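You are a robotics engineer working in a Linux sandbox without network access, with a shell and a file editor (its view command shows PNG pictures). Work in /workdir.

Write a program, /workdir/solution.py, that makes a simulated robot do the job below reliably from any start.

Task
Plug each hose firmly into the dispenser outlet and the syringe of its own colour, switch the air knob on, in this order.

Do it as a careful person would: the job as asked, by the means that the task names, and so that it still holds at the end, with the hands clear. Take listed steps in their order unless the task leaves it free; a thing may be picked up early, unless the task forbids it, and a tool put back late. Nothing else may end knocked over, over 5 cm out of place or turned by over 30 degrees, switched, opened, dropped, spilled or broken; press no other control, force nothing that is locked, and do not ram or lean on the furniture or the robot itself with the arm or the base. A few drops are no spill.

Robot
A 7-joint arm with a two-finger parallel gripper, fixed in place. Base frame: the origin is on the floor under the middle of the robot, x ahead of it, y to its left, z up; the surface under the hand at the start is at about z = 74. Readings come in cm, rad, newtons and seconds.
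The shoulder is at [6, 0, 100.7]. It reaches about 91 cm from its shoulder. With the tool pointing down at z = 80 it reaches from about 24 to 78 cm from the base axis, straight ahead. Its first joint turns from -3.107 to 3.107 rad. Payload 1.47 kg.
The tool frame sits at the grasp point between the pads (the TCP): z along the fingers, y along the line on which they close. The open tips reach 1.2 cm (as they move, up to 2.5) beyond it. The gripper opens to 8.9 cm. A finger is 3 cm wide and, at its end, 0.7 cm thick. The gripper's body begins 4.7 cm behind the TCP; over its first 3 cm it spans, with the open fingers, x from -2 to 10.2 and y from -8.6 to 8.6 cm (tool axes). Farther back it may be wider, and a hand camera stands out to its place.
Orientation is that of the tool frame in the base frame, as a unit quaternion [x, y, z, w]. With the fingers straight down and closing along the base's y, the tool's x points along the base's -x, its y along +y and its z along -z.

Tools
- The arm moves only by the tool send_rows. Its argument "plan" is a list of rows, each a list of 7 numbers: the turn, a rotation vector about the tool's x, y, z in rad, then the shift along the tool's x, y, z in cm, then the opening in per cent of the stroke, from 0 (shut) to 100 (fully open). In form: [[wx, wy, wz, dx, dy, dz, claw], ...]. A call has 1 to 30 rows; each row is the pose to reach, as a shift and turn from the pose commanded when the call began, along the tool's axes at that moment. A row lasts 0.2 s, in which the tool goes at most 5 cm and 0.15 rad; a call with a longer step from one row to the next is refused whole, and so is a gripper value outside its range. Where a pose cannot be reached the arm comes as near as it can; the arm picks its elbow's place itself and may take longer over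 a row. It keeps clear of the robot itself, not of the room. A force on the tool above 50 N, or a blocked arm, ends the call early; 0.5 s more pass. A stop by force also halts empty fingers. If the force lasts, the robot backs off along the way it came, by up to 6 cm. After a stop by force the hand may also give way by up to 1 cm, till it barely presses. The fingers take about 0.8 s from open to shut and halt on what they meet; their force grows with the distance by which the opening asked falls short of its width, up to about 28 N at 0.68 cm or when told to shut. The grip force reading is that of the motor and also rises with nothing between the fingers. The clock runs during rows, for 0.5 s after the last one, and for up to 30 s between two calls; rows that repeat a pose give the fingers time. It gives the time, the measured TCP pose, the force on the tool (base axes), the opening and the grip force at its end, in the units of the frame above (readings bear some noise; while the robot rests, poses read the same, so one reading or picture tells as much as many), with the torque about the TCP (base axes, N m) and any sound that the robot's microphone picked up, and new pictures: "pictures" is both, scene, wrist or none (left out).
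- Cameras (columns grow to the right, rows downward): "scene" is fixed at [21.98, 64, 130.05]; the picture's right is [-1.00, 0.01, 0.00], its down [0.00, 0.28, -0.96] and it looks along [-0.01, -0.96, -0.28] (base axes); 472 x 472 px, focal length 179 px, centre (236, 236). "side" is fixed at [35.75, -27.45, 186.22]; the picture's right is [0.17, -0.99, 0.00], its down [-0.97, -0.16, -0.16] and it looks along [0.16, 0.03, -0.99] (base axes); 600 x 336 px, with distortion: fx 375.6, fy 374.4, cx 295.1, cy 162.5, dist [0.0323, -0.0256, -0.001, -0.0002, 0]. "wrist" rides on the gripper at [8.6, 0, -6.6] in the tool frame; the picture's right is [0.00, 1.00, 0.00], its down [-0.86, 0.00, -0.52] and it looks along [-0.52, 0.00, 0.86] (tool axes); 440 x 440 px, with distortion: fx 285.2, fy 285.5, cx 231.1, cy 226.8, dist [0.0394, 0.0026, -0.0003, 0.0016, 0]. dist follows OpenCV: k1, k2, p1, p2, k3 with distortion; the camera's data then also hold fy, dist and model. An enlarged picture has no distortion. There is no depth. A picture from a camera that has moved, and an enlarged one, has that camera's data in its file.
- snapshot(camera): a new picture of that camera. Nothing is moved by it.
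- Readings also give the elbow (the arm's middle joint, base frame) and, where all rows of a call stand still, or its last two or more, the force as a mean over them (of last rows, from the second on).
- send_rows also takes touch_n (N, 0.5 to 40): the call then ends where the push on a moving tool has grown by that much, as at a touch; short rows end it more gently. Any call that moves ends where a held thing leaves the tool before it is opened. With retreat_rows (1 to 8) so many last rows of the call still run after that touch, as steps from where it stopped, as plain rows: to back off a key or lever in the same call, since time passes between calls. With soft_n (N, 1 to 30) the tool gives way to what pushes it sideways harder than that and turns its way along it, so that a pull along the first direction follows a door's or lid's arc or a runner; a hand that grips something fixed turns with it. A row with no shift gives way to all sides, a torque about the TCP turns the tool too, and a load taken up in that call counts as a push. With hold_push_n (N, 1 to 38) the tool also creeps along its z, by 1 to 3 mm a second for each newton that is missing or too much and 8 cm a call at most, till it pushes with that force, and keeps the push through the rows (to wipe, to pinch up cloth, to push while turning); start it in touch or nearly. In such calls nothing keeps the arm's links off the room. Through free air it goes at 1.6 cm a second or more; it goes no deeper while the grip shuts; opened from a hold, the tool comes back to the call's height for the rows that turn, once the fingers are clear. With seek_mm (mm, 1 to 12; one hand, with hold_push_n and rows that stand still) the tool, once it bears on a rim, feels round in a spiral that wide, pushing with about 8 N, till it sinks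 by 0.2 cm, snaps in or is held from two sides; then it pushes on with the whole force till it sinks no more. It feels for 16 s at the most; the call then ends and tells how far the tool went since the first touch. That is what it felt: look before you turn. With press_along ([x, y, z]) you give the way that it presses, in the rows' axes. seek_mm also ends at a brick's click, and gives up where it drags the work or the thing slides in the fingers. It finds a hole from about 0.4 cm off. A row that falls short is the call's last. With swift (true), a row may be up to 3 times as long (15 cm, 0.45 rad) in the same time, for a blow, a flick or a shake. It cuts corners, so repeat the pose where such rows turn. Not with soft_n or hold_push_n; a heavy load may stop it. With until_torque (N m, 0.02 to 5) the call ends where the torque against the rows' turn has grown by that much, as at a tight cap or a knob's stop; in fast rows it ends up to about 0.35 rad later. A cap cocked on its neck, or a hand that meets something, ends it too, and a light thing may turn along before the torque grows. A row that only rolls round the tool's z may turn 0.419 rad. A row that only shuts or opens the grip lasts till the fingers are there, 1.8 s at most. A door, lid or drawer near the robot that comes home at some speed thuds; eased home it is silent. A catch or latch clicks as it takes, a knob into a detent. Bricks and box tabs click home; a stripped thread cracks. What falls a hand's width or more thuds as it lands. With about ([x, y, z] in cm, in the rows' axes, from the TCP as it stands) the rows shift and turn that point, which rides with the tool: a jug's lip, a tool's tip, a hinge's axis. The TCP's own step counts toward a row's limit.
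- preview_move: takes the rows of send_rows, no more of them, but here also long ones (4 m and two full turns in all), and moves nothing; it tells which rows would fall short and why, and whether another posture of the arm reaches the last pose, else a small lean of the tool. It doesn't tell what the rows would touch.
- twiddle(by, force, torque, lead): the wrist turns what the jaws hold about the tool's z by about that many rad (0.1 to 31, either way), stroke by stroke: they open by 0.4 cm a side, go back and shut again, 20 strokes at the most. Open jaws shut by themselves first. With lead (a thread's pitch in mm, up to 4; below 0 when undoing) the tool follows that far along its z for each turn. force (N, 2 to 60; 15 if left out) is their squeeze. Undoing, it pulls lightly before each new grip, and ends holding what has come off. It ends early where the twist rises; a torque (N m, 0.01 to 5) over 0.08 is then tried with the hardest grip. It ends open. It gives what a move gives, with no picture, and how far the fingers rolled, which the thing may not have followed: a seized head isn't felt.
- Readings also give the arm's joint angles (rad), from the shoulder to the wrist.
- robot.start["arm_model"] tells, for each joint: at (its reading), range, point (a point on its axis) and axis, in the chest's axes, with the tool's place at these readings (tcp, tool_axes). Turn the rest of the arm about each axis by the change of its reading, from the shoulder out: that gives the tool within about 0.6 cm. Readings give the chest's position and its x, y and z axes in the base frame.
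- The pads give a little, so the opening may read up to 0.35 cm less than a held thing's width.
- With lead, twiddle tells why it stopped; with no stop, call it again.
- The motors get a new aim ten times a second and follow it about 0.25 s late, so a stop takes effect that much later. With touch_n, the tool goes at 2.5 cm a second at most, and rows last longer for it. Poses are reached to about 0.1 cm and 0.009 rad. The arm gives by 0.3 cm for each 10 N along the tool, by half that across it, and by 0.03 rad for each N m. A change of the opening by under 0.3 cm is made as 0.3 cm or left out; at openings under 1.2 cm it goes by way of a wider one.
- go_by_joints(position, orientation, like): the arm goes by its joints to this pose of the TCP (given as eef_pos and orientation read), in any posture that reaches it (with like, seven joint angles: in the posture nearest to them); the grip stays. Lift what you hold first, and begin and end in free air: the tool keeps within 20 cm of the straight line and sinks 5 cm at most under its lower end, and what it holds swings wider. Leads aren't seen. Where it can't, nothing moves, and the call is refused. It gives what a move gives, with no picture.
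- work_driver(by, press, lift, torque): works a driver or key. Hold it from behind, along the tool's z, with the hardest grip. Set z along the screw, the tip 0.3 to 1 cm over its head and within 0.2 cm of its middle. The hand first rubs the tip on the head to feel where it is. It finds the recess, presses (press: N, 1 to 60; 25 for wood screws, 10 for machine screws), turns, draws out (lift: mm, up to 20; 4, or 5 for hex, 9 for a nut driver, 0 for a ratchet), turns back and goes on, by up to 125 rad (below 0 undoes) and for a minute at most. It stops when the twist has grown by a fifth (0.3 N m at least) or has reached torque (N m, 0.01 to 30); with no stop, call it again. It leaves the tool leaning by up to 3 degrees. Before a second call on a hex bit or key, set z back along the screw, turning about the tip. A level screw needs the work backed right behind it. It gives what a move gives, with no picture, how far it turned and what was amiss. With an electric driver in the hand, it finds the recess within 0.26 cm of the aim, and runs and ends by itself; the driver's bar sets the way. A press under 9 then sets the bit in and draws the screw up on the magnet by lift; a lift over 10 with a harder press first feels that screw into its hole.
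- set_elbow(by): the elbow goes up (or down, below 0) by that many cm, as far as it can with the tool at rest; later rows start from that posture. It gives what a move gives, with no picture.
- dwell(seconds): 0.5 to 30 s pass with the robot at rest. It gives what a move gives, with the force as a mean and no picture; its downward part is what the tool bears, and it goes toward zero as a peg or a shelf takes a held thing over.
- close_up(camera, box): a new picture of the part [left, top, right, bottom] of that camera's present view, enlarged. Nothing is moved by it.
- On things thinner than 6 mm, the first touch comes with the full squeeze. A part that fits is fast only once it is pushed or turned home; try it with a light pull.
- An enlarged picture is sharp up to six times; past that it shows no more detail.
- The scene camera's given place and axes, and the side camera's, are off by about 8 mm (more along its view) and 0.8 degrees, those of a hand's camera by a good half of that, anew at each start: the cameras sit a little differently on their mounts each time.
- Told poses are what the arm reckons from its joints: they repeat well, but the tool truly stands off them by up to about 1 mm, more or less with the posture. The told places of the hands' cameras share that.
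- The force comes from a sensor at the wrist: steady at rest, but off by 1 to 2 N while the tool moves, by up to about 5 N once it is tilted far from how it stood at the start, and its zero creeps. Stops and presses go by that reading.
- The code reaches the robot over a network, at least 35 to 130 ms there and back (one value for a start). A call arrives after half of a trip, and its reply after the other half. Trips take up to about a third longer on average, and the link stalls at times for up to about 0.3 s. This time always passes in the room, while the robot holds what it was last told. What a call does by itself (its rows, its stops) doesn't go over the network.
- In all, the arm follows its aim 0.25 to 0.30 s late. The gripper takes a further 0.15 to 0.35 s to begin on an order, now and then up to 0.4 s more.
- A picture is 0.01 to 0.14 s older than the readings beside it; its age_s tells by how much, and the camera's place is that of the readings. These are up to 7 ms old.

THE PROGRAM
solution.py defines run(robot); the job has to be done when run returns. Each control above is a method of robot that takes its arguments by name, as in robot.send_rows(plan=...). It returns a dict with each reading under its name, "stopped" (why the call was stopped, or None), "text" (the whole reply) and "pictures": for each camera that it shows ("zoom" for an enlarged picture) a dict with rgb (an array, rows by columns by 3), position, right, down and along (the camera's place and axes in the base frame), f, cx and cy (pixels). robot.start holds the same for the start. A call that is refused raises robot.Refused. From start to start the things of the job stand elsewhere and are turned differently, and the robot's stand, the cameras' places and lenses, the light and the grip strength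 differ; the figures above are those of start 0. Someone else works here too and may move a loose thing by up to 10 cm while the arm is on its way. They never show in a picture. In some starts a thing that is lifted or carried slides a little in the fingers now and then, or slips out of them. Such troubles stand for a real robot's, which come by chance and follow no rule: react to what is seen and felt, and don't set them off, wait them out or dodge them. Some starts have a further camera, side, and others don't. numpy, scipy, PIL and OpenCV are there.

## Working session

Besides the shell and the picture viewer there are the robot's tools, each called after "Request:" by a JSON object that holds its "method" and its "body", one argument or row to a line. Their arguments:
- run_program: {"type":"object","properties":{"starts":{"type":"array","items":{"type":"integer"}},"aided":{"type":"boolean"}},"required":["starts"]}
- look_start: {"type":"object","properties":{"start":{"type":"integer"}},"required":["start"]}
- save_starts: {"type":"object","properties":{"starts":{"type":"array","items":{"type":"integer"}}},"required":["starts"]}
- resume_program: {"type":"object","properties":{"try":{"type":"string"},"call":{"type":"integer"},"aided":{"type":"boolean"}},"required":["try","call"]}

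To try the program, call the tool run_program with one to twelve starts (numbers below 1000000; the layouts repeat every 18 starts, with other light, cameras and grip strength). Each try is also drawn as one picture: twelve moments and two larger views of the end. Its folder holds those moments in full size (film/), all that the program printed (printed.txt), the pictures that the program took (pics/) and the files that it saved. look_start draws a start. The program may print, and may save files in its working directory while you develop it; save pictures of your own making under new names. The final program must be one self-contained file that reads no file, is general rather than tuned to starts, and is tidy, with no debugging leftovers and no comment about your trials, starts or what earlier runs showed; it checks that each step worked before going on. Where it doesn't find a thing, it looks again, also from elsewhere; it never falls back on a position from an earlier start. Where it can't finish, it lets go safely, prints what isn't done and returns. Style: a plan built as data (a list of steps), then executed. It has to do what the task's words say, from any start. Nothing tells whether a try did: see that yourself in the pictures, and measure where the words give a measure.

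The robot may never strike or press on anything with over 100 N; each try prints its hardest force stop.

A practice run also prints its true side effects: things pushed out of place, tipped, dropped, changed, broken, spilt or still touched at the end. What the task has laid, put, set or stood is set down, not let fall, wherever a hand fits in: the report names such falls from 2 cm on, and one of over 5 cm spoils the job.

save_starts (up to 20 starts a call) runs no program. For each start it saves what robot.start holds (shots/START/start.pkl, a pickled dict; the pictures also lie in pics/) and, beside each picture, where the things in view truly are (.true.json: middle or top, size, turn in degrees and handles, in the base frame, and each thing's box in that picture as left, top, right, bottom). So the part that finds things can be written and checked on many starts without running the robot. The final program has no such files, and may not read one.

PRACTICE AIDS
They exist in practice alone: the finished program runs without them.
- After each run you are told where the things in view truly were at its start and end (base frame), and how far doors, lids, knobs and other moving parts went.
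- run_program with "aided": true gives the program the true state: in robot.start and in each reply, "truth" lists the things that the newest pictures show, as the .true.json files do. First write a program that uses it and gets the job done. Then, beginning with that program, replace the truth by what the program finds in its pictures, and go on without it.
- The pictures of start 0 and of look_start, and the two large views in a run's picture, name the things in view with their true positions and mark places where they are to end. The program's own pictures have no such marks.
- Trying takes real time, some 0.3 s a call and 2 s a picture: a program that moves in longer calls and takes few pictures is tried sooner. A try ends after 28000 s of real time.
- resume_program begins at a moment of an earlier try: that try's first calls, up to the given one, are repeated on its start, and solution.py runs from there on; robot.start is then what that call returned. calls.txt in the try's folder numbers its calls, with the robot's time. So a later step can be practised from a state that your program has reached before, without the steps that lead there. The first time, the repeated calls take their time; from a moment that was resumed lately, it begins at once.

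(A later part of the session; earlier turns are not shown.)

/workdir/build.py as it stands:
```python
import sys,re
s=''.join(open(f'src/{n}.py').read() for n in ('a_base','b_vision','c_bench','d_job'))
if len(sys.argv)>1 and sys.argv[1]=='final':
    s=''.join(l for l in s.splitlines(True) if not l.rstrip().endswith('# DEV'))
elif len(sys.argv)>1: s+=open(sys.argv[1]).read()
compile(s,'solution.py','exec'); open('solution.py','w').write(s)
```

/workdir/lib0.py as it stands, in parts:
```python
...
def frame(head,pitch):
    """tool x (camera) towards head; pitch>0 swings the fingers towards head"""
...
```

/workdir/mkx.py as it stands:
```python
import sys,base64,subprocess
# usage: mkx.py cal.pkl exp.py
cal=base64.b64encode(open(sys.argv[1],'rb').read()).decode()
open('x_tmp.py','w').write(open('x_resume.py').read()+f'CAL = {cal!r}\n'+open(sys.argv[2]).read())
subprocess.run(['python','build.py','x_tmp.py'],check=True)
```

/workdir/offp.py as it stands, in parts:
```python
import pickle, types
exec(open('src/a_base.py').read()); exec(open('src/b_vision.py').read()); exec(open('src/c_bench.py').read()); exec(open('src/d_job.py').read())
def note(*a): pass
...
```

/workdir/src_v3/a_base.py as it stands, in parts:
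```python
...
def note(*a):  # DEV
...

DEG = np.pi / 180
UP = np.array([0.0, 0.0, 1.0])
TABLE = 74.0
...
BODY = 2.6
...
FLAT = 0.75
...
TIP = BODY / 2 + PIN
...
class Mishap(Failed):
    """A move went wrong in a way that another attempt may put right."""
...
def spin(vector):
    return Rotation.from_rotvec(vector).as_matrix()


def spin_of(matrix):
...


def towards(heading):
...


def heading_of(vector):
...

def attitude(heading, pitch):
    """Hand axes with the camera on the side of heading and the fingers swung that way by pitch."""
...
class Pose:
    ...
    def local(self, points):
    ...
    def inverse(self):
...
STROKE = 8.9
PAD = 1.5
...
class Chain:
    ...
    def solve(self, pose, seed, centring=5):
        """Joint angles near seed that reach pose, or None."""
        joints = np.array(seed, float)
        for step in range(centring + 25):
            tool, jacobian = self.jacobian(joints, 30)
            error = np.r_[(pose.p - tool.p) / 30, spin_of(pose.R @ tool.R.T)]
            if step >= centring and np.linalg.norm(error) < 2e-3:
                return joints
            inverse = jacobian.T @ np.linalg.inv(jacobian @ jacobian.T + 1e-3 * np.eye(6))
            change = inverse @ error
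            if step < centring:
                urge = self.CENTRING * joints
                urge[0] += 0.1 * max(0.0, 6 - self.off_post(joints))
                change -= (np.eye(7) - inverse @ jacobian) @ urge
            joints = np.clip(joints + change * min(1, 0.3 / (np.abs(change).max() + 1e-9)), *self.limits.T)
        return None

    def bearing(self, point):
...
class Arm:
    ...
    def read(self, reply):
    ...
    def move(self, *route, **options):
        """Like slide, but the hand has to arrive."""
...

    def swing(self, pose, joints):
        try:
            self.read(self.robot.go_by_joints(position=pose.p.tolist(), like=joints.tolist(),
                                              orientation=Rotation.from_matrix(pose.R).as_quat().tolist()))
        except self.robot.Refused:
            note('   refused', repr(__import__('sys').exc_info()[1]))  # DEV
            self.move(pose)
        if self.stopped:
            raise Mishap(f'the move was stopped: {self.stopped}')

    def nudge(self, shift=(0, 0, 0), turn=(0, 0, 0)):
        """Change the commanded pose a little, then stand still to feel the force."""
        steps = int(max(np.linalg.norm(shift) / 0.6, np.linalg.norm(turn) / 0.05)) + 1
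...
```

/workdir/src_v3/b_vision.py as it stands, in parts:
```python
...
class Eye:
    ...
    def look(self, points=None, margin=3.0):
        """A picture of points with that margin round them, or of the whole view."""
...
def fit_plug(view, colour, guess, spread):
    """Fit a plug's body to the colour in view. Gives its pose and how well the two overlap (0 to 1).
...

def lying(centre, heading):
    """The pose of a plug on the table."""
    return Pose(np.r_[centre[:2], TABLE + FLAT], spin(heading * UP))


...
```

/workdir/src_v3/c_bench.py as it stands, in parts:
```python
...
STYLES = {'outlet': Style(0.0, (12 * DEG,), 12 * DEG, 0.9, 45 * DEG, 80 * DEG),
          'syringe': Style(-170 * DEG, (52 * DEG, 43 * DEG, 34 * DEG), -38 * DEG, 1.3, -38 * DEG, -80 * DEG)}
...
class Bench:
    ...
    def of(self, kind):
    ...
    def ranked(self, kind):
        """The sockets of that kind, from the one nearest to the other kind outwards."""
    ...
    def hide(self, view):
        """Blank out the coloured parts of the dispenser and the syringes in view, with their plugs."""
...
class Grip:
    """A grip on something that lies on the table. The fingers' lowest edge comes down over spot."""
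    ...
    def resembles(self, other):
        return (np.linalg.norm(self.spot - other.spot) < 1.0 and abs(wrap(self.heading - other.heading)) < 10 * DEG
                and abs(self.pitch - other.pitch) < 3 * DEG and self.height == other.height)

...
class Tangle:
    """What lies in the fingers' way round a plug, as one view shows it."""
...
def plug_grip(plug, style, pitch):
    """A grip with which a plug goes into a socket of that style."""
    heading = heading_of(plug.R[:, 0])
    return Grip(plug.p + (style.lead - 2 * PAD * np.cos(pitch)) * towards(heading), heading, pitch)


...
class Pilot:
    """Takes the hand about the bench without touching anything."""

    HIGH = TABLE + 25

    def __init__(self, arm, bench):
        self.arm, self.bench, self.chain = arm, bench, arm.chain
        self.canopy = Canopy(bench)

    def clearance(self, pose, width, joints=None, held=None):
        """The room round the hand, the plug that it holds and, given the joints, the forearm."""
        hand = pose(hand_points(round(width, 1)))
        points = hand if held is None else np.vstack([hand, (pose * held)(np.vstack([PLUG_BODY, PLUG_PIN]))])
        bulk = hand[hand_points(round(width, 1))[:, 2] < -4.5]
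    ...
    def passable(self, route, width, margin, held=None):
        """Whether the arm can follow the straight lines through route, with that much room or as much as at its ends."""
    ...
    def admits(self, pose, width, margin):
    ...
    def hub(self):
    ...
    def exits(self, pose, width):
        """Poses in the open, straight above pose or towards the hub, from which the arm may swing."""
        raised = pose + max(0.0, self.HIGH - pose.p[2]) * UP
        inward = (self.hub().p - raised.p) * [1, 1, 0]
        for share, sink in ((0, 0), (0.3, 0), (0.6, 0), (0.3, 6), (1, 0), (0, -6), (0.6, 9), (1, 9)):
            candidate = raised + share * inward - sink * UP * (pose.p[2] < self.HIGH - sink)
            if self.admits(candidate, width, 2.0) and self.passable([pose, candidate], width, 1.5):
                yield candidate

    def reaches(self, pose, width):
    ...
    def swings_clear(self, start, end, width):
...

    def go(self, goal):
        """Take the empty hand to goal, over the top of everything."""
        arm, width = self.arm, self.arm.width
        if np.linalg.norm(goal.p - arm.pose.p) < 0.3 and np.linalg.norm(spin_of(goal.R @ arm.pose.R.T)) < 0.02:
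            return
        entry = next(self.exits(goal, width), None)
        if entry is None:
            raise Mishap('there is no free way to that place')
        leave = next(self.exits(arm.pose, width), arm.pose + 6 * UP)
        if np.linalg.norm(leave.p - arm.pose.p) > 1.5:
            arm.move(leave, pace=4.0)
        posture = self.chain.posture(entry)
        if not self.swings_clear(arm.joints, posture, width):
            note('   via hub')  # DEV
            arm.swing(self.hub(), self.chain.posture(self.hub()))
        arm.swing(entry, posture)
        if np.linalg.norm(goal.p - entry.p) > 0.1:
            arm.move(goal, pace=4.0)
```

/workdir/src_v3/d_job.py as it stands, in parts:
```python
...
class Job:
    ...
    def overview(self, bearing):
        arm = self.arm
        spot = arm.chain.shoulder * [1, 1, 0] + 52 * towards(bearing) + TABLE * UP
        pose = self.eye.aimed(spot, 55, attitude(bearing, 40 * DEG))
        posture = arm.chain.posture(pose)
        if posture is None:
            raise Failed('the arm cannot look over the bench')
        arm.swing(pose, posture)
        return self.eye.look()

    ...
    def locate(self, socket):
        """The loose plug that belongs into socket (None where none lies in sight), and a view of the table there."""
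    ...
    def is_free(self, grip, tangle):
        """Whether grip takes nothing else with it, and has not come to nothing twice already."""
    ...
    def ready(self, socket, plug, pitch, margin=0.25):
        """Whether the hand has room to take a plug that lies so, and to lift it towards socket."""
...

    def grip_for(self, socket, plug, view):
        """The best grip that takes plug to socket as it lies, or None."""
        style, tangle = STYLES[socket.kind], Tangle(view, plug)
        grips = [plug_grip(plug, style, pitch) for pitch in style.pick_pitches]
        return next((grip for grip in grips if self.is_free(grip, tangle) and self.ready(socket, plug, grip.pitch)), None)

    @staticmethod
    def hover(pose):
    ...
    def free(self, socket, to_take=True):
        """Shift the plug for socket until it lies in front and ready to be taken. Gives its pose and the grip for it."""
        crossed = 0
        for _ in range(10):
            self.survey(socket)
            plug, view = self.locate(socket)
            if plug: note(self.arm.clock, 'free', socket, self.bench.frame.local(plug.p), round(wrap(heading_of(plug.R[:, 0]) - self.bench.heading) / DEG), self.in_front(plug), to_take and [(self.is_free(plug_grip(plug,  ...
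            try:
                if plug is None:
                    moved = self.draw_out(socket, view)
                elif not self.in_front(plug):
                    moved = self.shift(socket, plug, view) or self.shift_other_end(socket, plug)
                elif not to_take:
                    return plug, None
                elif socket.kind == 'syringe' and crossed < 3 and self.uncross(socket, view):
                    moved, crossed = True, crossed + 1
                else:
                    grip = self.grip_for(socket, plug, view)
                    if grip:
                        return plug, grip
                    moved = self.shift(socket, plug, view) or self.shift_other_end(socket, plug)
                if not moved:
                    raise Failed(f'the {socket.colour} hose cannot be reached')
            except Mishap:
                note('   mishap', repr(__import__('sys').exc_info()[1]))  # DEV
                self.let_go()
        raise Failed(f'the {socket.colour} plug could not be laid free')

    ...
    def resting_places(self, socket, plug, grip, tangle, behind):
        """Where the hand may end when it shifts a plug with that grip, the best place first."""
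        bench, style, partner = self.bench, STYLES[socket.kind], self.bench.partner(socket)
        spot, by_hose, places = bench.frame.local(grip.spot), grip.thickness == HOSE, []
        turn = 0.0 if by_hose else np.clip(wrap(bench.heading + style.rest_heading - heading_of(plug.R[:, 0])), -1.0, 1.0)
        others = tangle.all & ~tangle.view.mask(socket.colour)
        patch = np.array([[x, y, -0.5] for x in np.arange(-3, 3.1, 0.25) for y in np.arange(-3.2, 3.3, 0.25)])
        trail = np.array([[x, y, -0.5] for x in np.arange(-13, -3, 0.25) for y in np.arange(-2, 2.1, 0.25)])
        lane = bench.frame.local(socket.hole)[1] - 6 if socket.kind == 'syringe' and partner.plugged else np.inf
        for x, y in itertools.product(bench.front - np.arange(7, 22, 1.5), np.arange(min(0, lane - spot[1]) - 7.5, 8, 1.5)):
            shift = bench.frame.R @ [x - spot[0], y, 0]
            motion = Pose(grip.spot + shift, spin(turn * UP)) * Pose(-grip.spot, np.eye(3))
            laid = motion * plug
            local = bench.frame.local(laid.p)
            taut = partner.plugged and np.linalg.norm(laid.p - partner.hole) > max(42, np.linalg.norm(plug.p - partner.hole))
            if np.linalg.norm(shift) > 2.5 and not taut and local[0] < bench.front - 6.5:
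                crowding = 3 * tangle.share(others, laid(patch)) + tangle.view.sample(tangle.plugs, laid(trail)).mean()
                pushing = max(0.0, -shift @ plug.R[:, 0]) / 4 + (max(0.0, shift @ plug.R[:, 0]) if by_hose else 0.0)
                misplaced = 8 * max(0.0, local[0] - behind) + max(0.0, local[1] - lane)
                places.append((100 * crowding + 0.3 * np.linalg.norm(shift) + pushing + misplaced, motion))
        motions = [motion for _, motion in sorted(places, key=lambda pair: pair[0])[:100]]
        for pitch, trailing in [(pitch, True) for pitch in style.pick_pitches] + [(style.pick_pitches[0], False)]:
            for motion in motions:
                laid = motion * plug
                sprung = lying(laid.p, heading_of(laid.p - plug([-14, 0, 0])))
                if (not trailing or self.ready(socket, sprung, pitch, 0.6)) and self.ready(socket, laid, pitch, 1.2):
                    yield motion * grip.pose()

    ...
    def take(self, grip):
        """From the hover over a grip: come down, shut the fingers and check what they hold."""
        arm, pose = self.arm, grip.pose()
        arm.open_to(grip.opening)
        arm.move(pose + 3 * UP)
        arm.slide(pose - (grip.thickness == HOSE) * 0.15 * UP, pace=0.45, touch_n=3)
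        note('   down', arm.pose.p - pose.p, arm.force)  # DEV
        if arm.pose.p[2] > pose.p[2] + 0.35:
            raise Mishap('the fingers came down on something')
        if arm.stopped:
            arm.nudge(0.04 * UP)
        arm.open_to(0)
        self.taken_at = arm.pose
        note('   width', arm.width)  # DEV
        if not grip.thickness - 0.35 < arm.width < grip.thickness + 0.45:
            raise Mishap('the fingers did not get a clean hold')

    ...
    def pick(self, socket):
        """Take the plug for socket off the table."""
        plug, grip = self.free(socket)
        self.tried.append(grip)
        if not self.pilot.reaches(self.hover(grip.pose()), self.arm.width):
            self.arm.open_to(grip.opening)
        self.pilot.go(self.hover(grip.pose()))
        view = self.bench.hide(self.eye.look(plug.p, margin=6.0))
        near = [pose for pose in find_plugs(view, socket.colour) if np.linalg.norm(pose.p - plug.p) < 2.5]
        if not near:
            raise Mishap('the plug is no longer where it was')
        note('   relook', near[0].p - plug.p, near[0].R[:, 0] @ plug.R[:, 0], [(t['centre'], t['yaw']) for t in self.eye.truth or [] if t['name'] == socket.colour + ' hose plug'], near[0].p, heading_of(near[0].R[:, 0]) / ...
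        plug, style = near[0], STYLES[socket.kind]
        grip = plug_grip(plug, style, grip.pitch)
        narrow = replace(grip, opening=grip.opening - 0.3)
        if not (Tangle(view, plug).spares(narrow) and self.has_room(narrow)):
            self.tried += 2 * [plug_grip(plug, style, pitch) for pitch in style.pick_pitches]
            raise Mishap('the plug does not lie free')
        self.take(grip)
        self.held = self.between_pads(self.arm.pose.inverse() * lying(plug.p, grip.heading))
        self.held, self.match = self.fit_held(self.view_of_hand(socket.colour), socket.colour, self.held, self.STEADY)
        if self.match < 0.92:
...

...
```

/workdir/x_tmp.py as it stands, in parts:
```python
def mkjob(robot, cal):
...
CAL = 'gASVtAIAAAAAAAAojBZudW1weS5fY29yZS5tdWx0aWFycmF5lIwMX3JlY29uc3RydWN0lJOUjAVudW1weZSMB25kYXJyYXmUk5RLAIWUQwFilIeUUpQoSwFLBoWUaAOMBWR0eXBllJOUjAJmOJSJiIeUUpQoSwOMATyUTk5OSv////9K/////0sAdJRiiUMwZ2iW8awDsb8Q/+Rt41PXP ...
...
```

Request:
{"method": "run_program", "body": {
  "starts": [28]
}}

```text
start 28: the program ran to its end; ended at 40 s after 32 calls; force stops 0; side effects: none; picture: runs/031_start28/film.png
truly, at the start (base frame, cm): yellow hose middle [28.4, -13.4, 74.3]; yellow hose plug middle [28.1, 10.8, 74.8], turned -9.0 degrees; yellow hose plug middle [29.9, -37.6, 74.7], turned -178.0 degrees; green hose middle [31.1, 1.2, 74.3]; green hose plug middle [28.6, 25.3, 74.7], turned 2.0 degrees; green hose plug middle [34.0, -22.7, 74.7], turned -174.0 degrees; red hose middle [36.6, -0.1, 74.3]; red hose plug middle [33.9, 23.9, 74.7], turned 6.0 degrees; red hose plug middle [39.2, -24.2, 74.7], turned -174.0 degrees; air knob middle [54.6, 8.9, 84.2], turned to 0.0 degrees (shut 0.0, open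 90.0)
truly, at the end (base frame, cm): yellow hose middle [28.4, -13.4, 74.3]; yellow hose plug middle [28.1, 10.8, 74.8], turned -9.0 degrees; yellow hose plug middle [29.9, -37.6, 74.7], turned -178.0 degrees; green hose middle [31.1, 1.2, 74.3]; green hose plug middle [28.6, 25.3, 74.7], turned 2.0 degrees; green hose plug middle [34.0, -22.7, 74.7], turned -174.0 degrees; red hose middle [36.6, -0.1, 74.3]; red hose plug middle [33.9, 23.9, 74.7], turned 6.0 degrees; red hose plug middle [39.2, -24.2, 74.7], turned -174.0 degrees; air knob middle [54.6, 8.9, 84.2], turned to 0.0 degrees (shut 0.0, open 90.0)
truly, parts that move: air knob turns from 0 (shut) to 90 (open) degrees: 0 at the start, 0 to 0 on the way, 0 at the end
every row is in reach
0 0.05 [-0.7  -0.47  0.21  2.59 -1.08  0.65  1.66] 30.0 2.59
1 0.03 [-0.68 -0.51  0.2   2.62 -1.05  0.65  1.62] 29.2 2.62
2 0.02 [-0.68 -0.55  0.2   2.65 -1.04  0.66  1.63] 28.4 2.66
3 0.06 [-0.66 -0.59  0.19  2.68 -1.02  0.67  1.61] 27.6 2.69
4 0.05 [-0.64 -0.63  0.19  2.71 -1.    0.68  1.59] 26.8 2.72
5 0.02 [-0.63 -0.68  0.19  2.74 -0.99  0.69  1.59] 25.8 2.76
6 0.03 [-0.5  -0.7   0.1   2.75 -1.02  0.77  1.6 ] 25.4 2.79
7 0.09 [-0.37 -0.75  0.    2.78 -1.06  0.84  1.62] 24.6 2.82
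8 0.06 [-0.36 -0.79  0.01  2.8  -1.04  0.87  1.62] 24.0 2.84
9 0.1 [-0.34 -0.84  0.02  2.83 -1.02  0.89  1.61] 23.2 2.87
10 0.07 [-0.33 -0.89  0.03  2.85 -0.99  0.92  1.58] 22.6 2.89
11 0.06 [-0.32 -0.93  0.05  2.88 -0.98  0.95  1.58] 21.7 2.92
every row is in reach
0 0.04 [-0.68 -0.48  0.2   2.59 -1.03  0.83  1.74] 30.1 2.59
1 0.12 [-0.66 -0.52  0.19  2.61 -1.    0.85  1.72] 29.6 2.62
2 0.1 [-0.65 -0.56  0.19  2.64 -1.    0.84  1.72] 28.6 2.65
3 0.07 [-0.64 -0.6   0.2   2.67 -0.98  0.86  1.71] 27.7 2.68
4 0.04 [-0.62 -0.64  0.2   2.7  -0.96  0.87  1.7 ] 27.0 2.71
5 0.04 [-0.61 -0.69  0.19  2.73 -0.94  0.88  1.68] 26.2 2.73
6 0.02 [-0.47 -0.71  0.1   2.73 -0.97  0.97  1.71] 26.0 2.76
7 0.03 [-0.35 -0.75  0.02  2.76 -1.02  1.04  1.75] 25.2 2.79
8 0.03 [-0.34 -0.79  0.03  2.79 -1.    1.07  1.74] 24.4 2.81
9 0.04 [-0.32 -0.83  0.04  2.8  -0.97  1.09  1.71] 24.0 2.84
10 0.02 [-0.31 -0.89  0.05  2.83 -0.95  1.11  1.71] 23.2 2.86
11 0.03 [-0.29 -0.93  0.07  2.85 -0.93  1.14  1.7 ] 22.6 2.88
```

```bash
cd /workdir && cp -r src src_v4 && python - <<'E'
import re
def sub(f,a,b,n=1):
    s=open(f).read(); assert s.count(a)>=1,(f,a); open(f,'w').write(s.replace(a,b) if n==0 else s.replace(a,b,n))
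sub('src/b_vision.py','''def lying(centre, heading):
    """The pose of a plug on the table."""
    return Pose(np.r_[centre[:2], TABLE + FLAT], spin(heading * UP))
''','''def lying(centre, heading, tilt=0.0):
    """The pose of a plug on the table: flat, or nose down by tilt."""
    height = max(FLAT * np.cos(tilt) + BODY / 2 * np.sin(tilt), 0.25 * np.cos(tilt) + TIP * np.sin(tilt))
    return Pose(np.r_[centre[:2], TABLE + height], spin(heading * UP) @ spin([0, tilt, 0]))


def tilt_of(plug):
    return -np.arcsin(plug.R[2, 0])


def fit_resting(views, colour, plug):
    """How plug rests in these close views, for a hanging hose may lift its tail. The last view places it."""
    options = []
    for tilt in np.arange(0, 41, 4) * DEG:
        guess = lying(plug.p, heading_of(plug.R[:, 0]), tilt)
        fits = [fit_plug(view, colour, guess, np.array([0.5, 0.5, 0.02, 0.1, 0.002, 0.3])) for view in views]
        match, pose = np.mean([match for _, match in fits]), fits[-1][0]
        note('      resting', round(tilt / DEG), [(p.p, round(m, 3)) for p, m in fits])  # DEV
        options.append((match - 0.015 * (tilt > 0), lying(pose.p, heading_of(pose.R[:, 0]), tilt)))
        if options[0][0] > 1.96:
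            break
    return max(options, key=lambda option: option[0])[1]
''')
E
cat > e1.py <<'E'
def run(robot):
    job = mkjob(robot, CAL); arm = job.arm; b = job.bench; arm.opening = 100 * arm.width / STROKE
    for s in b.of('outlet') + b.ranked('syringe')[:1]: s.state = 'home'
    def dump(v, name): pickle.dump((v.image.astype(np.float16), v.focal, v.centre, v.camera.p, v.camera.R, v.hidden, job.eye.truth), open(name + '.pkl', 'wb'))
    for k in (1, 2):
        socket = b.ranked('syringe')[k]
        plug, view = job.locate(socket)
        close = b.hide(job.eye.look(plug.p, margin=4.0)); dump(close, f'close{k}')
        note('truth', [t for t in job.eye.truth if t['name'].startswith(socket.colour + ' hose plug')])
        fit_resting([close], socket.colour, plug)
        grip = plug_grip(plug, STYLES['syringe'], 34 * DEG)
        job.pilot.go(job.hover(grip.pose()))
        near = b.hide(job.eye.look(plug.p, margin=6.0)); dump(near, f'near{k}')
        note('both')
        fit_resting([close, near], socket.colour, plug)
E
python mkx.py runs/030_start33/cal.pkl e1.py
```

```text
(no output)
```

Request:
{"method": "resume_program", "body": {
  "try": "030_start33",
  "call": 277,
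  "aided": true
}}

```text
start 33: the program ran to its end; ended at 524 s after 14 calls; force stops 0; side effects: none; picture: runs/032_start33/film.png
truly, at the start (base frame, cm): yellow hose middle [31.6, 15.8, 74.3]; yellow hose plug middle [14.4, 32.8, 74.7], turned 45.0 degrees; yellow hose plug middle [48.8, -1.2, 74.7], turned -135.0 degrees; green hose middle [42.0, 24.5, 74.4]; green hose plug middle [30.9, 45.4, 74.7], turned 35.0 degrees; green hose plug middle [53.8, 4.1, 74.7], turned -144.0 degrees; red hose middle [48.2, 20.8, 74.3]; red hose plug middle [29.9, 36.0, 74.7], turned 48.0 degrees; red hose plug middle [67.0, 6.1, 74.7], turned -131.0 degrees; air knob middle [39.4, 44.9, 84.2], turned to 0.0 degrees (shut 0.0, open 90.0); wide blue bangle middle [7.3, 57.3, 74.7], turned 169.0 degrees; wide pink bangle middle [13.4, 63.5, 75.0], turned 152.0 degrees; green bangle middle [1.1, 51.2, 74.4], turned -172.0 degrees; white bangle middle [1.1, 63.6, 74.4], turned 158.0 degrees; white bangle middle [19.6, 69.6, 74.4], turned 173.0 degrees; yellow bangle middle [-5.1, 57.4, 74.4], turned 157.0 degrees
truly, at the end (base frame, cm): yellow hose middle [35.8, 17.9, 75.2]; yellow hose plug middle [36.9, 39.0, 78.5], turned -45.0 degrees; yellow hose plug middle [48.8, -1.2, 74.7], turned -134.0 degrees; green hose middle [40.8, 26.5, 80.8]; green hose plug middle [41.0, 34.9, 78.5], turned -46.0 degrees; green hose plug middle [50.9, 26.9, 89.7], turned 85.0 degrees; red hose middle [40.2, 26.1, 79.1]; red hose plug middle [32.8, 43.1, 78.5], turned -44.0 degrees; red hose plug middle [47.3, 8.4, 75.2], turned 43.0 degrees; air knob middle [39.4, 44.9, 84.2], turned to 0.0 degrees (shut 0.0, open 90.0)
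truly, parts that move: air knob turns from 0 (shut) to 90 (open) degrees: 0 at the start, 0 to 0 on the way, 0 at the end
```

```bash
cd /workdir; ls runs/032_start33; grep -v blob runs/032_start33/log.txt | cut -c1-260
```

```text
calls.txt
close1.pkl
close2.pkl
film
film.png
log.txt
near1.pkl
near2.pkl
pics
printed.txt
solution.py
truth [{'name': 'red hose plug', 'centre': [32.8, 43.1, 78.5], 'size': [1.7, 1.5, 4.5], 'yaw': -44.0, 'tilt': 90, 'foot_top_z': [77.4, 79.6]}, {'name': 'red hose plug', 'centre': [47.3, 8.4, 75.2], 'size': [1.7, 1.5, 4.5], 'yaw': 43.0, 'tilt': 64, 'foot_top_z'
      resting 0 [(array([47.19,  8.25, 74.75]), np.float64(0.907))]
      resting 4 [(array([47.2 ,  8.28, 74.83]), np.float64(0.911))]
      resting 8 [(array([47.2 ,  8.36, 74.95]), np.float64(0.942))]
      resting 12 [(array([47.21,  8.38, 75.04]), np.float64(0.947))]
      resting 16 [(array([47.23,  8.38, 75.13]), np.float64(0.957))]
      resting 20 [(array([47.24,  8.39, 75.21]), np.float64(0.973))]
      resting 24 [(array([47.25,  8.39, 75.29]), np.float64(0.989))]
      resting 28 [(array([47.26,  8.39, 75.37]), np.float64(0.991))]
      resting 32 [(array([47.29,  8.39, 75.52]), np.float64(0.985))]
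      resting 36 [(array([47.31,  8.39, 75.65]), np.float64(0.974))]
      resting 40 [(array([47.33,  8.38, 75.78]), np.float64(0.962))]
both
      resting 0 [(array([47.19,  8.25, 74.75]), np.float64(0.907)), (array([47.26,  8.33, 74.77]), np.float64(0.899))]
      resting 4 [(array([47.2 ,  8.28, 74.83]), np.float64(0.911)), (array([47.26,  8.36, 74.86]), np.float64(0.906))]
      resting 8 [(array([47.2 ,  8.36, 74.95]), np.float64(0.942)), (array([47.25,  8.38, 74.95]), np.float64(0.912))]
      resting 12 [(array([47.21,  8.38, 75.04]), np.float64(0.947)), (array([47.25,  8.39, 75.03]), np.float64(0.926))]
      resting 16 [(array([47.23,  8.38, 75.13]), np.float64(0.957)), (array([47.25,  8.4 , 75.12]), np.float64(0.945))]
      resting 20 [(array([47.24,  8.39, 75.21]), np.float64(0.973)), (array([47.25,  8.41, 75.2 ]), np.float64(0.966))]
      resting 24 [(array([47.25,  8.39, 75.29]), np.float64(0.989)), (array([47.24,  8.42, 75.29]), np.float64(0.989))]
      resting 28 [(array([47.26,  8.39, 75.37]), np.float64(0.991)), (array([47.24,  8.43, 75.39]), np.float64(0.992))]
      resting 32 [(array([47.29,  8.39, 75.52]), np.float64(0.985)), (array([47.24,  8.44, 75.56]), np.float64(0.977))]
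      resting 36 [(array([47.31,  8.39, 75.65]), np.float64(0.974)), (array([47.24,  8.45, 75.72]), np.float64(0.964))]
      resting 40 [(array([47.33,  8.38, 75.78]), np.float64(0.962)), (array([47.23,  8.45, 75.9 ]), np.float64(0.95))]
truth [{'name': 'yellow hose plug', 'centre': [36.9, 39.0, 78.5], 'size': [1.7, 1.5, 4.5], 'yaw': -45.0, 'tilt': 90, 'foot_top_z': [77.4, 79.6]}, {'name': 'yellow hose plug', 'centre': [48.8, -1.2, 74.7], 'size': [1.7, 1.5, 4.5], 'yaw': -134.0, 'tilt': 90, 'fo
      resting 0 [(array([48.76, -1.25, 74.75]), np.float64(0.991))]
      resting 4 [(array([48.76, -1.22, 74.84]), np.float64(0.99))]
      resting 8 [(array([48.77, -1.19, 74.93]), np.float64(0.983))]
      resting 12 [(array([48.78, -1.17, 75.01]), np.float64(0.977))]
      resting 16 [(array([48.78, -1.14, 75.1 ]), np.float64(0.973))]
      resting 20 [(array([48.79, -1.12, 75.18]), np.float64(0.967))]
      resting 24 [(array([48.81, -1.1 , 75.26]), np.float64(0.96))]
      resting 28 [(array([48.82, -1.08, 75.35]), np.float64(0.956))]
      resting 32 [(array([48.84, -1.05, 75.5 ]), np.float64(0.952))]
      resting 36 [(array([48.87, -1.02, 75.65]), np.float64(0.942))]
      resting 40 [(array([48.9 , -1.  , 75.79]), np.float64(0.927))]
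both
      resting 0 [(array([48.76, -1.25, 74.75]), np.float64(0.991)), (array([48.76, -1.25, 74.76]), np.float64(0.987))]
      resting 4 [(array([48.76, -1.22, 74.84]), np.float64(0.99)), (array([48.75, -1.24, 74.84]), np.float64(0.991))]
      resting 8 [(array([48.77, -1.19, 74.93]), np.float64(0.983)), (array([48.74, -1.23, 74.92]), np.float64(0.984))]
      resting 12 [(array([48.78, -1.17, 75.01]), np.float64(0.977)), (array([48.73, -1.22, 75.01]), np.float64(0.98))]
      resting 16 [(array([48.78, -1.14, 75.1 ]), np.float64(0.973)), (array([48.73, -1.21, 75.09]), np.float64(0.973))]
      resting 20 [(array([48.79, -1.12, 75.18]), np.float64(0.967)), (array([48.72, -1.21, 75.18]), np.float64(0.971))]
      resting 24 [(array([48.81, -1.1 , 75.26]), np.float64(0.96)), (array([48.72, -1.2 , 75.27]), np.float64(0.964))]
      resting 28 [(array([48.82, -1.08, 75.35]), np.float64(0.956)), (array([48.71, -1.19, 75.36]), np.float64(0.955))]
      resting 32 [(array([48.84, -1.05, 75.5 ]), np.float64(0.952)), (array([48.7 , -1.18, 75.53]), np.float64(0.949))]
      resting 36 [(array([48.87, -1.02, 75.65]), np.float64(0.942)), (array([48.7 , -1.18, 75.69]), np.float64(0.938))]
      resting 40 [(array([48.9 , -1.  , 75.79]), np.float64(0.927)), (array([48.69, -1.17, 75.86]), np.float64(0.93))]
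```

```bash
cd /workdir && python - <<'E'
def sub(f,a,b):
    s=open(f).read(); assert s.count(a)==1,(f,a,s.count(a)); open(f,'w').write(s.replace(a,b))
V='src/b_vision.py'; B='src/c_bench.py'; J='src/d_job.py'; A='src/a_base.py'
sub(V,"np.arange(0, 41, 4) * DEG:","np.arange(0, 41, 2) * DEG:")
sub(V,"        note('      resting', round(tilt / DEG), [(p.p, round(m, 3)) for p, m in fits])  # DEV\n","")
sub(V,"        if options[0][0] > 1.96:\n            break\n","        if options[0][0] > 0.98:\n            break\n    note('   resting', round(options[0][0], 3), [(round(o[0], 3), round(tilt_of(o[1]) / DEG)) for o in [max(options, key=lambda o: o[0])]])  # DEV\n")
sub(B,'''    """A grip with which a plug goes into a socket of that style."""
    heading = heading_of(plug.R[:, 0])
    return Grip(plug.p + (style.lead - 2 * PAD * np.cos(pitch)) * towards(heading), heading, pitch)
''','''    """A grip with which a plug goes into a socket of that style. The pitch counts from the plug's own."""
    front = np.array([style.lead, 0, Grip.height - FLAT + 2 * PAD * np.sin(pitch)])
    lowest = min(plug([front, front - 2 * PAD * attitude(0, pitch)[:, 0]]), key=lambda corner: corner[2])
    return Grip(lowest, heading_of(plug.R[:, 0]), pitch - tilt_of(plug), height=lowest[2] - TABLE)
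''')
sub(B,"and self.height == other.height)","and abs(self.height - other.height) < 0.3)")
sub(J,'''    def grip_for(self, socket, plug, view):
        """The best grip that takes plug to socket as it lies, or None."""
        style, tangle = STYLES[socket.kind], Tangle(view, plug)
        grips = [plug_grip(plug, style, pitch) for pitch in style.pick_pitches]
        return next((grip for grip in grips if self.is_free(grip, tangle) and self.ready(socket, plug, grip.pitch)), None)
''','''    def pitch_for(self, socket, plug, view):
        """The best pitch at which to take plug to socket as it lies, or None."""
        style, tangle = STYLES[socket.kind], Tangle(view, plug)
        return next((pitch for pitch in style.pick_pitches
                     if self.is_free(plug_grip(plug, style, pitch), tangle) and self.ready(socket, plug, pitch)), None)
''')
sub(J,'''        """Shift the plug for socket until it lies in front and ready to be taken. Gives its pose and the grip for it."""''',
'''        """Shift the plug for socket until it lies in front and ready to be taken.

        Gives its pose, the pitch at which to take it and a close view of it.
        """''')
sub(J,'''                    return plug, None
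''','''                    return None
''')
sub(J,'''                    grip = self.grip_for(socket, plug, view)
                    if grip:
                        return plug, grip
''','''                    close = self.bench.hide(self.eye.look(plug.p, margin=4.0))
                    plug = fit_resting([close], socket.colour, plug)
                    pitch = self.pitch_for(socket, plug, view)
                    if pitch is not None:
                        return plug, pitch, close
''')
sub(J,"sprung = lying(laid.p, heading_of(laid.p - plug([-14, 0, 0])))","sprung = lying(laid.p, heading_of(laid.p - plug([-14, 0, 0])), tilt_of(plug))")
sub(J,'''        plug, grip = self.free(socket)
        self.tried.append(grip)
''','''        plug, pitch, close = self.free(socket)
        style = STYLES[socket.kind]
        grip = plug_grip(plug, style, pitch)
        self.tried.append(grip)
''')
sub(J,'''        plug, style = near[0], STYLES[socket.kind]
        grip = plug_grip(plug, style, grip.pitch)
''','''        plug = fit_resting([close, view], socket.colour, near[0])
        grip = plug_grip(plug, style, pitch)
''')
sub(J,"self.tried += 2 * [plug_grip(plug, style, pitch) for pitch in style.pick_pitches]","self.tried += 2 * [plug_grip(plug, style, other) for other in style.pick_pitches]")
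sub(J,"self.arm.pose.inverse() * lying(plug.p, grip.heading))","self.arm.pose.inverse() * plug)")
# swings
sub(A,'''    def swing(self, pose, joints):
        try:
            self.read(self.robot.go_by_joints(position=pose.p.tolist(), like=joints.tolist(),
                                              orientation=Rotation.from_matrix(pose.R).as_quat().tolist()))
        except self.robot.Refused:
            note('   refused', repr(__import__('sys').exc_info()[1]))  # DEV
            self.move(pose)
        if self.stopped:
            raise Mishap(f'the move was stopped: {self.stopped}')
''','''    def swing(self, pose, joints):
        """Go to pose by the joints. False, with nothing moved, where the robot finds no way."""
        try:
            self.read(self.robot.go_by_joints(position=pose.p.tolist(), like=joints.tolist(),
                                              orientation=Rotation.from_matrix(pose.R).as_quat().tolist()))
        except self.robot.Refused:
            note('   refused', repr(__import__('sys').exc_info()[1]), pose.p, joints, self.joints)  # DEV
            return False
        if self.stopped:
            raise Mishap(f'the move was stopped: {self.stopped}')
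        return True
''')
sub(J,'''        arm.swing(pose, posture)
        return self.eye.look()''','''        if not arm.swing(pose, posture):
            arm.move(pose)
        return self.eye.look()''')
sub(B,'''    HIGH = TABLE + 25
''','''    HIGH = TABLE + 25
    FOLDED = 2.7    # the elbow angle beyond which the arm is in its own way when it swings
''')
sub(B,'''        """Poses in the open, straight above pose or towards the hub, from which the arm may swing."""
        raised = pose + max(0.0, self.HIGH - pose.p[2]) * UP
        inward = (self.hub().p - raised.p) * [1, 1, 0]
        for share, sink in ((0, 0), (0.3, 0), (0.6, 0), (0.3, 6), (1, 0), (0, -6), (0.6, 9), (1, 9)):
            candidate = raised + share * inward - sink * UP * (pose.p[2] < self.HIGH - sink)
            if self.admits(candidate, width, 2.0) and self.passable([pose, candidate], width, 1.5):
                yield candidate
''','''        """Poses in the open, above pose or towards the hub, from which the arm may swing."""
        raised = pose + max(0.0, self.HIGH - pose.p[2]) * UP
        inward = (self.hub().p - raised.p) * [1, 1, 0]
        for share, sink in ((0, 0), (0.3, 0), (0.6, 0), (0.3, 6), (1, 0), (0, -6), (0.6, 9), (1, 9)):
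            candidate = raised + share * inward - sink * UP * (pose.p[2] < self.HIGH - sink)
            for _ in range(4):
                if not self.admits(candidate, width, 2.0):
                    break
                if self.chain.posture(candidate)[3] < self.FOLDED:
                    if self.passable([pose, candidate], width, 1.5):
                        yield candidate
                    break
                candidate += 3 * towards(self.chain.bearing(candidate.p)) + 1.5 * UP
''')
sub(B,'''        entry = next(self.exits(goal, width), None)
        if entry is None:
            raise Mishap('there is no free way to that place')
        leave = next(self.exits(arm.pose, width), arm.pose + 6 * UP)
        if np.linalg.norm(leave.p - arm.pose.p) > 1.5:
            arm.move(leave, pace=4.0)
        posture = self.chain.posture(entry)
        if not self.swings_clear(arm.joints, posture, width):
            note('   via hub')  # DEV
            arm.swing(self.hub(), self.chain.posture(self.hub()))
        arm.swing(entry, posture)
        if np.linalg.norm(goal.p - entry.p) > 0.1:
            arm.move(goal, pace=4.0)''','''        leave = next(self.exits(arm.pose, width), arm.pose + 6 * UP)
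        if np.linalg.norm(leave.p - arm.pose.p) > 1.5:
            arm.move(leave, pace=4.0)
        entry = next((entry for entry in self.exits(goal, width) if self.swing_to(entry)), None)
        if entry is None:
            raise Mishap('there is no free way to that place')
        if np.linalg.norm(goal.p - entry.p) > 0.1:
            arm.move(goal, pace=4.0)''')
sub(B,'''    def go(self, goal):''','''    def swing_to(self, pose):
        """Swing to a pose in the open, directly or by way of the hub. False where the robot finds no way."""
        arm, posture = self.arm, self.chain.posture(pose)
        if self.swings_clear(arm.joints, posture, arm.width) and arm.swing(pose, posture):
            return True
        note('   via hub')  # DEV
        if not arm.swing(self.hub(), self.chain.posture(self.hub())):
            arm.move(self.hub())
        return arm.swing(pose, posture)

    def go(self, goal):''')
E
python - <<'E'
exec(open('/workdir/offp.py').read().replace("open('src","open('/workdir/src"))
import os; os.chdir('/workdir')
np.set_printoptions(precision=2,suppress=True,linewidth=200)
job=mkjob(10,'runs/030_start28/cal.pkl'); b=job.bench; P=job.pilot; ch=job.arm.chain
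for (u,v,h),pit in [((-19.12,-37.13,-70),43),((-19.25,-40.16,-78),52),((-24.6,-41.1,-90),52),((-24.6,-41.1,-90),34),((-27,-33,-70),52)]:
    plug=lying(b.frame([u,v,0]),b.heading+h*DEG); g=plug_grip(plug,STYLES['syringe'],pit*DEG)
    hov=job.hover(g.pose()); e=next(P.exits(hov,STROKE),None)
    print(pit,hov.p,e and e.p, e and ch.posture(e), g.height, b.frame.local(g.spot), ch.posture(hov))
for k,p,t in (('outlet',12,0),('outlet',12,20),('syringe',52,0),('syringe',52,26),('syringe',34,40)):
    plug=lying(np.zeros(3),0.3,t*DEG); g=plug_grip(plug,STYLES[k],p*DEG); rel=g.pose().inverse()*plug
    print(k,p,t,rel.p,spin_of(rel.R)/DEG,round(g.height,2),round(g.pitch/DEG))
E
grep -B3 -A3 "came down on something" runs/023_start20/log.txt runs/030_start26/log.txt | grep -v blob | cut -c1-200 | head -60
```

```text
43 [ 33.06 -21.26  86.13] [ 40.13 -26.82 103.5 ] [-0.77 -0.54  0.22  2.58 -0.65  0.56  1.14] 0.09999999999999432 [-19.43 -36.29  74.1 ] [-1.37 -0.7   0.9   3.07 -0.65 -0.05  1.44]
52 [ 33.7  -22.82  85.16] [ 38.33 -26.64 102.  ] [-0.78 -0.57  0.29  2.66 -0.98  0.61  1.58] 0.09999999999999432 [-19.36 -39.62  74.1 ] [-0.8  -0.3   0.39  2.88 -1.66  0.6   2.45]
52 [ 30.18 -23.59  85.16] [ 34.47 -27.78 102.  ] [-0.73 -0.57  0.26  2.65 -0.96  0.81  1.69] 0.09999999999999432 [-24.6  -40.55  74.1 ] [-0.57 -0.31  0.19  2.9  -1.46  0.77  2.42]
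34 [ 30.19 -26.13  86.87] [ 32.23 -28.33 100.5 ] [-0.8  -0.58  0.17  2.61 -0.53  0.8   1.24] 0.09999999999999432 [-24.6  -39.91  74.1 ] [-0.92 -0.4   0.24  2.86 -0.93  0.45  1.69]
52 [ 24.74 -16.04  85.16] None None 0.09999999999999432 [-27.19 -32.49  74.1 ] None
outlet 12 0 [0.63 0.   2.29] [179.01   0.    18.82] 0.1 12
outlet 12 20 [ 0.63 -0.    2.29] [-179.01   -0.    -18.82] 0.82 -8
syringe 52 0 [-0.65 -0.    2.53] [161.78   0.    78.91] 0.1 52
syringe 52 26 [-0.65  0.    2.53] [161.78   0.    78.91] 0.9 26
syringe 34 40 [-0.15 -0.    2.62] [172.13  -0.    52.63] 1.59 -6
runs/023_start20/log.txt-   shift [-27.63  11.49  74.73] 91 0 1.732 0.51 [7.03 0.   0.  ] 6
runs/023_start20/log.txt-   ! 168.5 stopped in row 7: the force on the tool changed by as much as was asked; the commanded pose now lies on the row's line, as far along as the tool got []
runs/023_start20/log.txt-   down [-0.02 -0.03  0.95] [-0.2  0.   0.7]
runs/023_start20/log.txt:   mishap Mishap('the fingers came down on something')
runs/023_start20/log.txt-177.3 free yellow outlet [-27.66  12.18  74.72] 92 True [(np.False_, True)]
runs/023_start20/log.txt-   shift [-27.63  11.48  74.72] 92 0 1.732 0.51 [7.03 1.5  0.  ] 6
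runs/023_start20/log.txt-   ! 187.7 stopped in row 7: the force on the tool changed by as much as was asked; the commanded pose now lies on the row's line, as far along as the tool got []
runs/023_start20/log.txt-   down [ 0.01 -0.01  0.98] [ 0.  -0.6  1.4]
runs/023_start20/log.txt:   mishap Mishap('the fingers came down on something')
runs/023_start20/log.txt-196.4 free yellow outlet [-27.65  12.17  74.72] 92 True [(np.False_, True)]
runs/023_start20/log.txt-   shift [-27.65  12.17  74.72] 92 -15 1.732 0.51 [6.88 1.51 0.  ] 6
runs/023_start20/log.txt-   ! 205.9 stopped in row 8: the force on the tool changed by as much as was asked; the commanded pose now lies on the row's line, as far along as the tool got []
runs/023_start20/log.txt-   down [-0.01  0.07  0.39] [0.1 0.  0.1]
runs/023_start20/log.txt:   mishap Mishap('the fingers came down on something')
runs/023_start20/log.txt-214.7 free yellow outlet [-27.67  12.17  74.73] 91 True [(np.False_, True)]
runs/023_start20/log.txt-   shift [-27.69  12.87  74.73] 76 -15 1.732 0.1 [6.94 0.05 0.  ] 6
--
runs/030_start26/log.txt-   shift [-13.67  -8.56  74.74] -145 0 1.732 0.51 [-3.93  4.5   0.  ] 6
runs/030_start26/log.txt-   ! 312.3 stopped in row 8: the force on the tool changed by as much as was asked; the commanded pose now lies on the row's line, as far along as the tool got []
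runs/030_start26/log.txt-   down [0.07 0.04 0.42] [ 0.2 -0.1  1.2]
runs/030_start26/log.txt:   mishap Mishap('the fingers came down on something')
runs/030_start26/log.txt-321.8 free yellow outlet [-13.08  -7.91  74.76] 31 True [(np.False_, True)]
runs/030_start26/log.txt-   shift [-13.69  -8.27  74.76] -149 0 1.732 0.51 [-6.91  3.    0.  ] 6
runs/030_start26/log.txt-   ! 335.0 stopped in row 8: the force on the tool changed by as much as was asked; the commanded pose now lies on the row's line, as far along as the tool got []
runs/030_start26/log.txt-   down [0.16 0.1  0.4 ] [ 0.1 -0.4  1.1]
runs/030_start26/log.txt:   mishap Mishap('the fingers came down on something')
runs/030_start26/log.txt-344.8 free yellow outlet [-13.18  -7.87  74.75] 29 True [(np.False_, True)]
runs/030_start26/log.txt-   shift [-13.18  -7.87  74.75] -151 12 1.732 0.51 [-5.26  2.52  0.  ] 6
runs/030_start26/log.txt-   ! 356.1 stopped in row 8: the force on the tool changed by as much as was asked; the commanded pose now lies on the row's line, as far along as the tool got []
runs/030_start26/log.txt-   down [0.05 0.17 0.48] [0.4 1.  2. ]
runs/030_start26/log.txt:   mishap Mishap('the fingers came down on something')
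runs/030_start26/log.txt-366.2 free yellow outlet [-13.14  -7.85  74.75] 30 True [(np.False_, True)]
runs/030_start26/log.txt-   shift [-13.14  -7.85  74.75] -150 12 1.732 0.51 [-5.31  2.55  0.  ] 6
runs/030_start26/log.txt-   ! 377.8 stopped in row 8: the force on the tool changed by as much as was asked; the commanded pose now lies on the row's line, as far along as the tool got []
runs/030_start26/log.txt-   down [0.14 0.13 0.35] [0.5 1.1 2.4]
runs/030_start26/log.txt:   mishap Mishap('the fingers came down on something')
runs/030_start26/log.txt-387.9 free yellow outlet [-13.14  -7.8   74.76] 31 True [(np.False_, True)]
runs/030_start26/log.txt-   shift [-16.73 -10.67  74.22] -134 12 0.45 0.1 [-6.87  4.5   0.  ] 6
```

```bash
cd /workdir && python - <<'E'
def sub(f,a,b):
    s=open(f).read(); assert s.count(a)==1,(f,a,s.count(a)); open(f,'w').write(s.replace(a,b))
J='src/d_job.py'
sub(J,'''            raise Mishap('the fingers came down on something')''','''            self.tried.append(grip)
            raise Mishap('the fingers came down on something')''')
sub(J,'''        crossed = 0
        for _ in range(10):''','''        crossed = 0
        for _ in range(14):''')
E
python build.py && python -c "import ast;ast.parse(open('/workdir/solution.py').read())"
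```

```text
(no output)
```

Request:
{"method": "run_program", "body": {
  "starts": [51,46]
}}

```text
start 51: the program ran to its end; ended at 999 s after 628 calls; force stops 1, the hardest at 50 N; side effects: none; picture: runs/033_start51/film.png
truly, at the start (base frame, cm): yellow hose middle [31.6, 15.8, 74.3]; yellow hose plug middle [14.4, 32.8, 74.7], turned 45.0 degrees; yellow hose plug middle [48.8, -1.2, 74.7], turned -135.0 degrees; green hose middle [42.0, 24.5, 74.4]; green hose plug middle [30.9, 45.4, 74.7], turned 35.0 degrees; green hose plug middle [53.8, 4.1, 74.7], turned -144.0 degrees; red hose middle [48.2, 20.8, 74.3]; red hose plug middle [29.9, 36.0, 74.7], turned 48.0 degrees; red hose plug middle [67.0, 6.1, 74.7], turned -131.0 degrees; air knob middle [39.4, 44.9, 84.2], turned to 0.0 degrees (shut 0.0, open 90.0)
truly, at the end (base frame, cm): yellow hose middle [45.5, 25.0, 83.9]; yellow hose plug middle [36.9, 39.0, 78.5], turned -44.0 degrees; yellow hose plug middle [60.1, 17.7, 89.7], turned 85.0 degrees; green hose middle [42.1, 24.7, 80.2]; green hose plug middle [40.9, 34.8, 78.5], turned -45.0 degrees; green hose plug middle [50.8, 26.8, 89.8], turned 91.0 degrees; red hose middle [41.6, 26.6, 78.6]; red hose plug middle [32.8, 43.1, 78.5], turned -43.0 degrees; red hose plug middle [58.0, 14.4, 75.1], turned 75.0 degrees; air knob middle [39.4, 44.9, 84.2], turned to 0.0 degrees (shut 0.0, open 90.0)
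truly, parts that move: air knob turns from 0 (shut) to 90 (open) degrees: 0 at the start, 0 to 0 on the way, 0 at the end
Not done:
  plug the first syringe (the green plug could not be laid free)
  plug the second syringe (the red hose cannot be reached)
  check all plugs (the green hose cannot be reached)
  switch the air on (the air stays off, for no plug is home in the red syringe, green syringe)

start 46: the program ran to its end; ended at 680 s after 438 calls; force stops 3, the hardest at 53 N; side effects: none; picture: runs/033_start46/film.png
truly, at the start (base frame, cm): yellow hose middle [28.4, -13.4, 74.3]; yellow hose plug middle [28.1, 10.8, 74.8], turned -9.0 degrees; yellow hose plug middle [29.9, -37.6, 74.7], turned -178.0 degrees; green hose middle [31.1, 1.2, 74.3]; green hose plug middle [28.6, 25.3, 74.7], turned 2.0 degrees; green hose plug middle [34.0, -22.7, 74.7], turned -174.0 degrees; red hose middle [36.6, -0.1, 74.3]; red hose plug middle [33.9, 23.9, 74.7], turned 6.0 degrees; red hose plug middle [39.2, -24.2, 74.7], turned -174.0 degrees; air knob middle [54.6, 8.9, 84.2], turned to 0.0 degrees (shut 0.0, open 90.0)
truly, at the end (base frame, cm): yellow hose middle [45.0, -9.5, 83.9]; yellow hose plug middle [48.7, 6.5, 78.5], turned -90.0 degrees; yellow hose plug middle [49.9, -25.1, 89.7], turned 12.0 degrees; green hose middle [42.7, -6.7, 84.3]; green hose plug middle [48.7, 0.7, 78.5], turned -88.0 degrees; green hose plug middle [50.0, -12.0, 89.7], turned 44.0 degrees; red hose middle [45.3, -3.4, 83.3]; red hose plug middle [48.7, 12.3, 78.5], turned -91.0 degrees; red hose plug middle [49.9, -18.5, 89.8], turned 40.0 degrees; air knob middle [54.6, 8.9, 84.2], turned to 90.0 degrees (shut 0.0, open 90.0)
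truly, parts that move: air knob turns from 0 (shut) to 90 (open) degrees: 0 at the start, 0 to 90 on the way, 90 at the end
```

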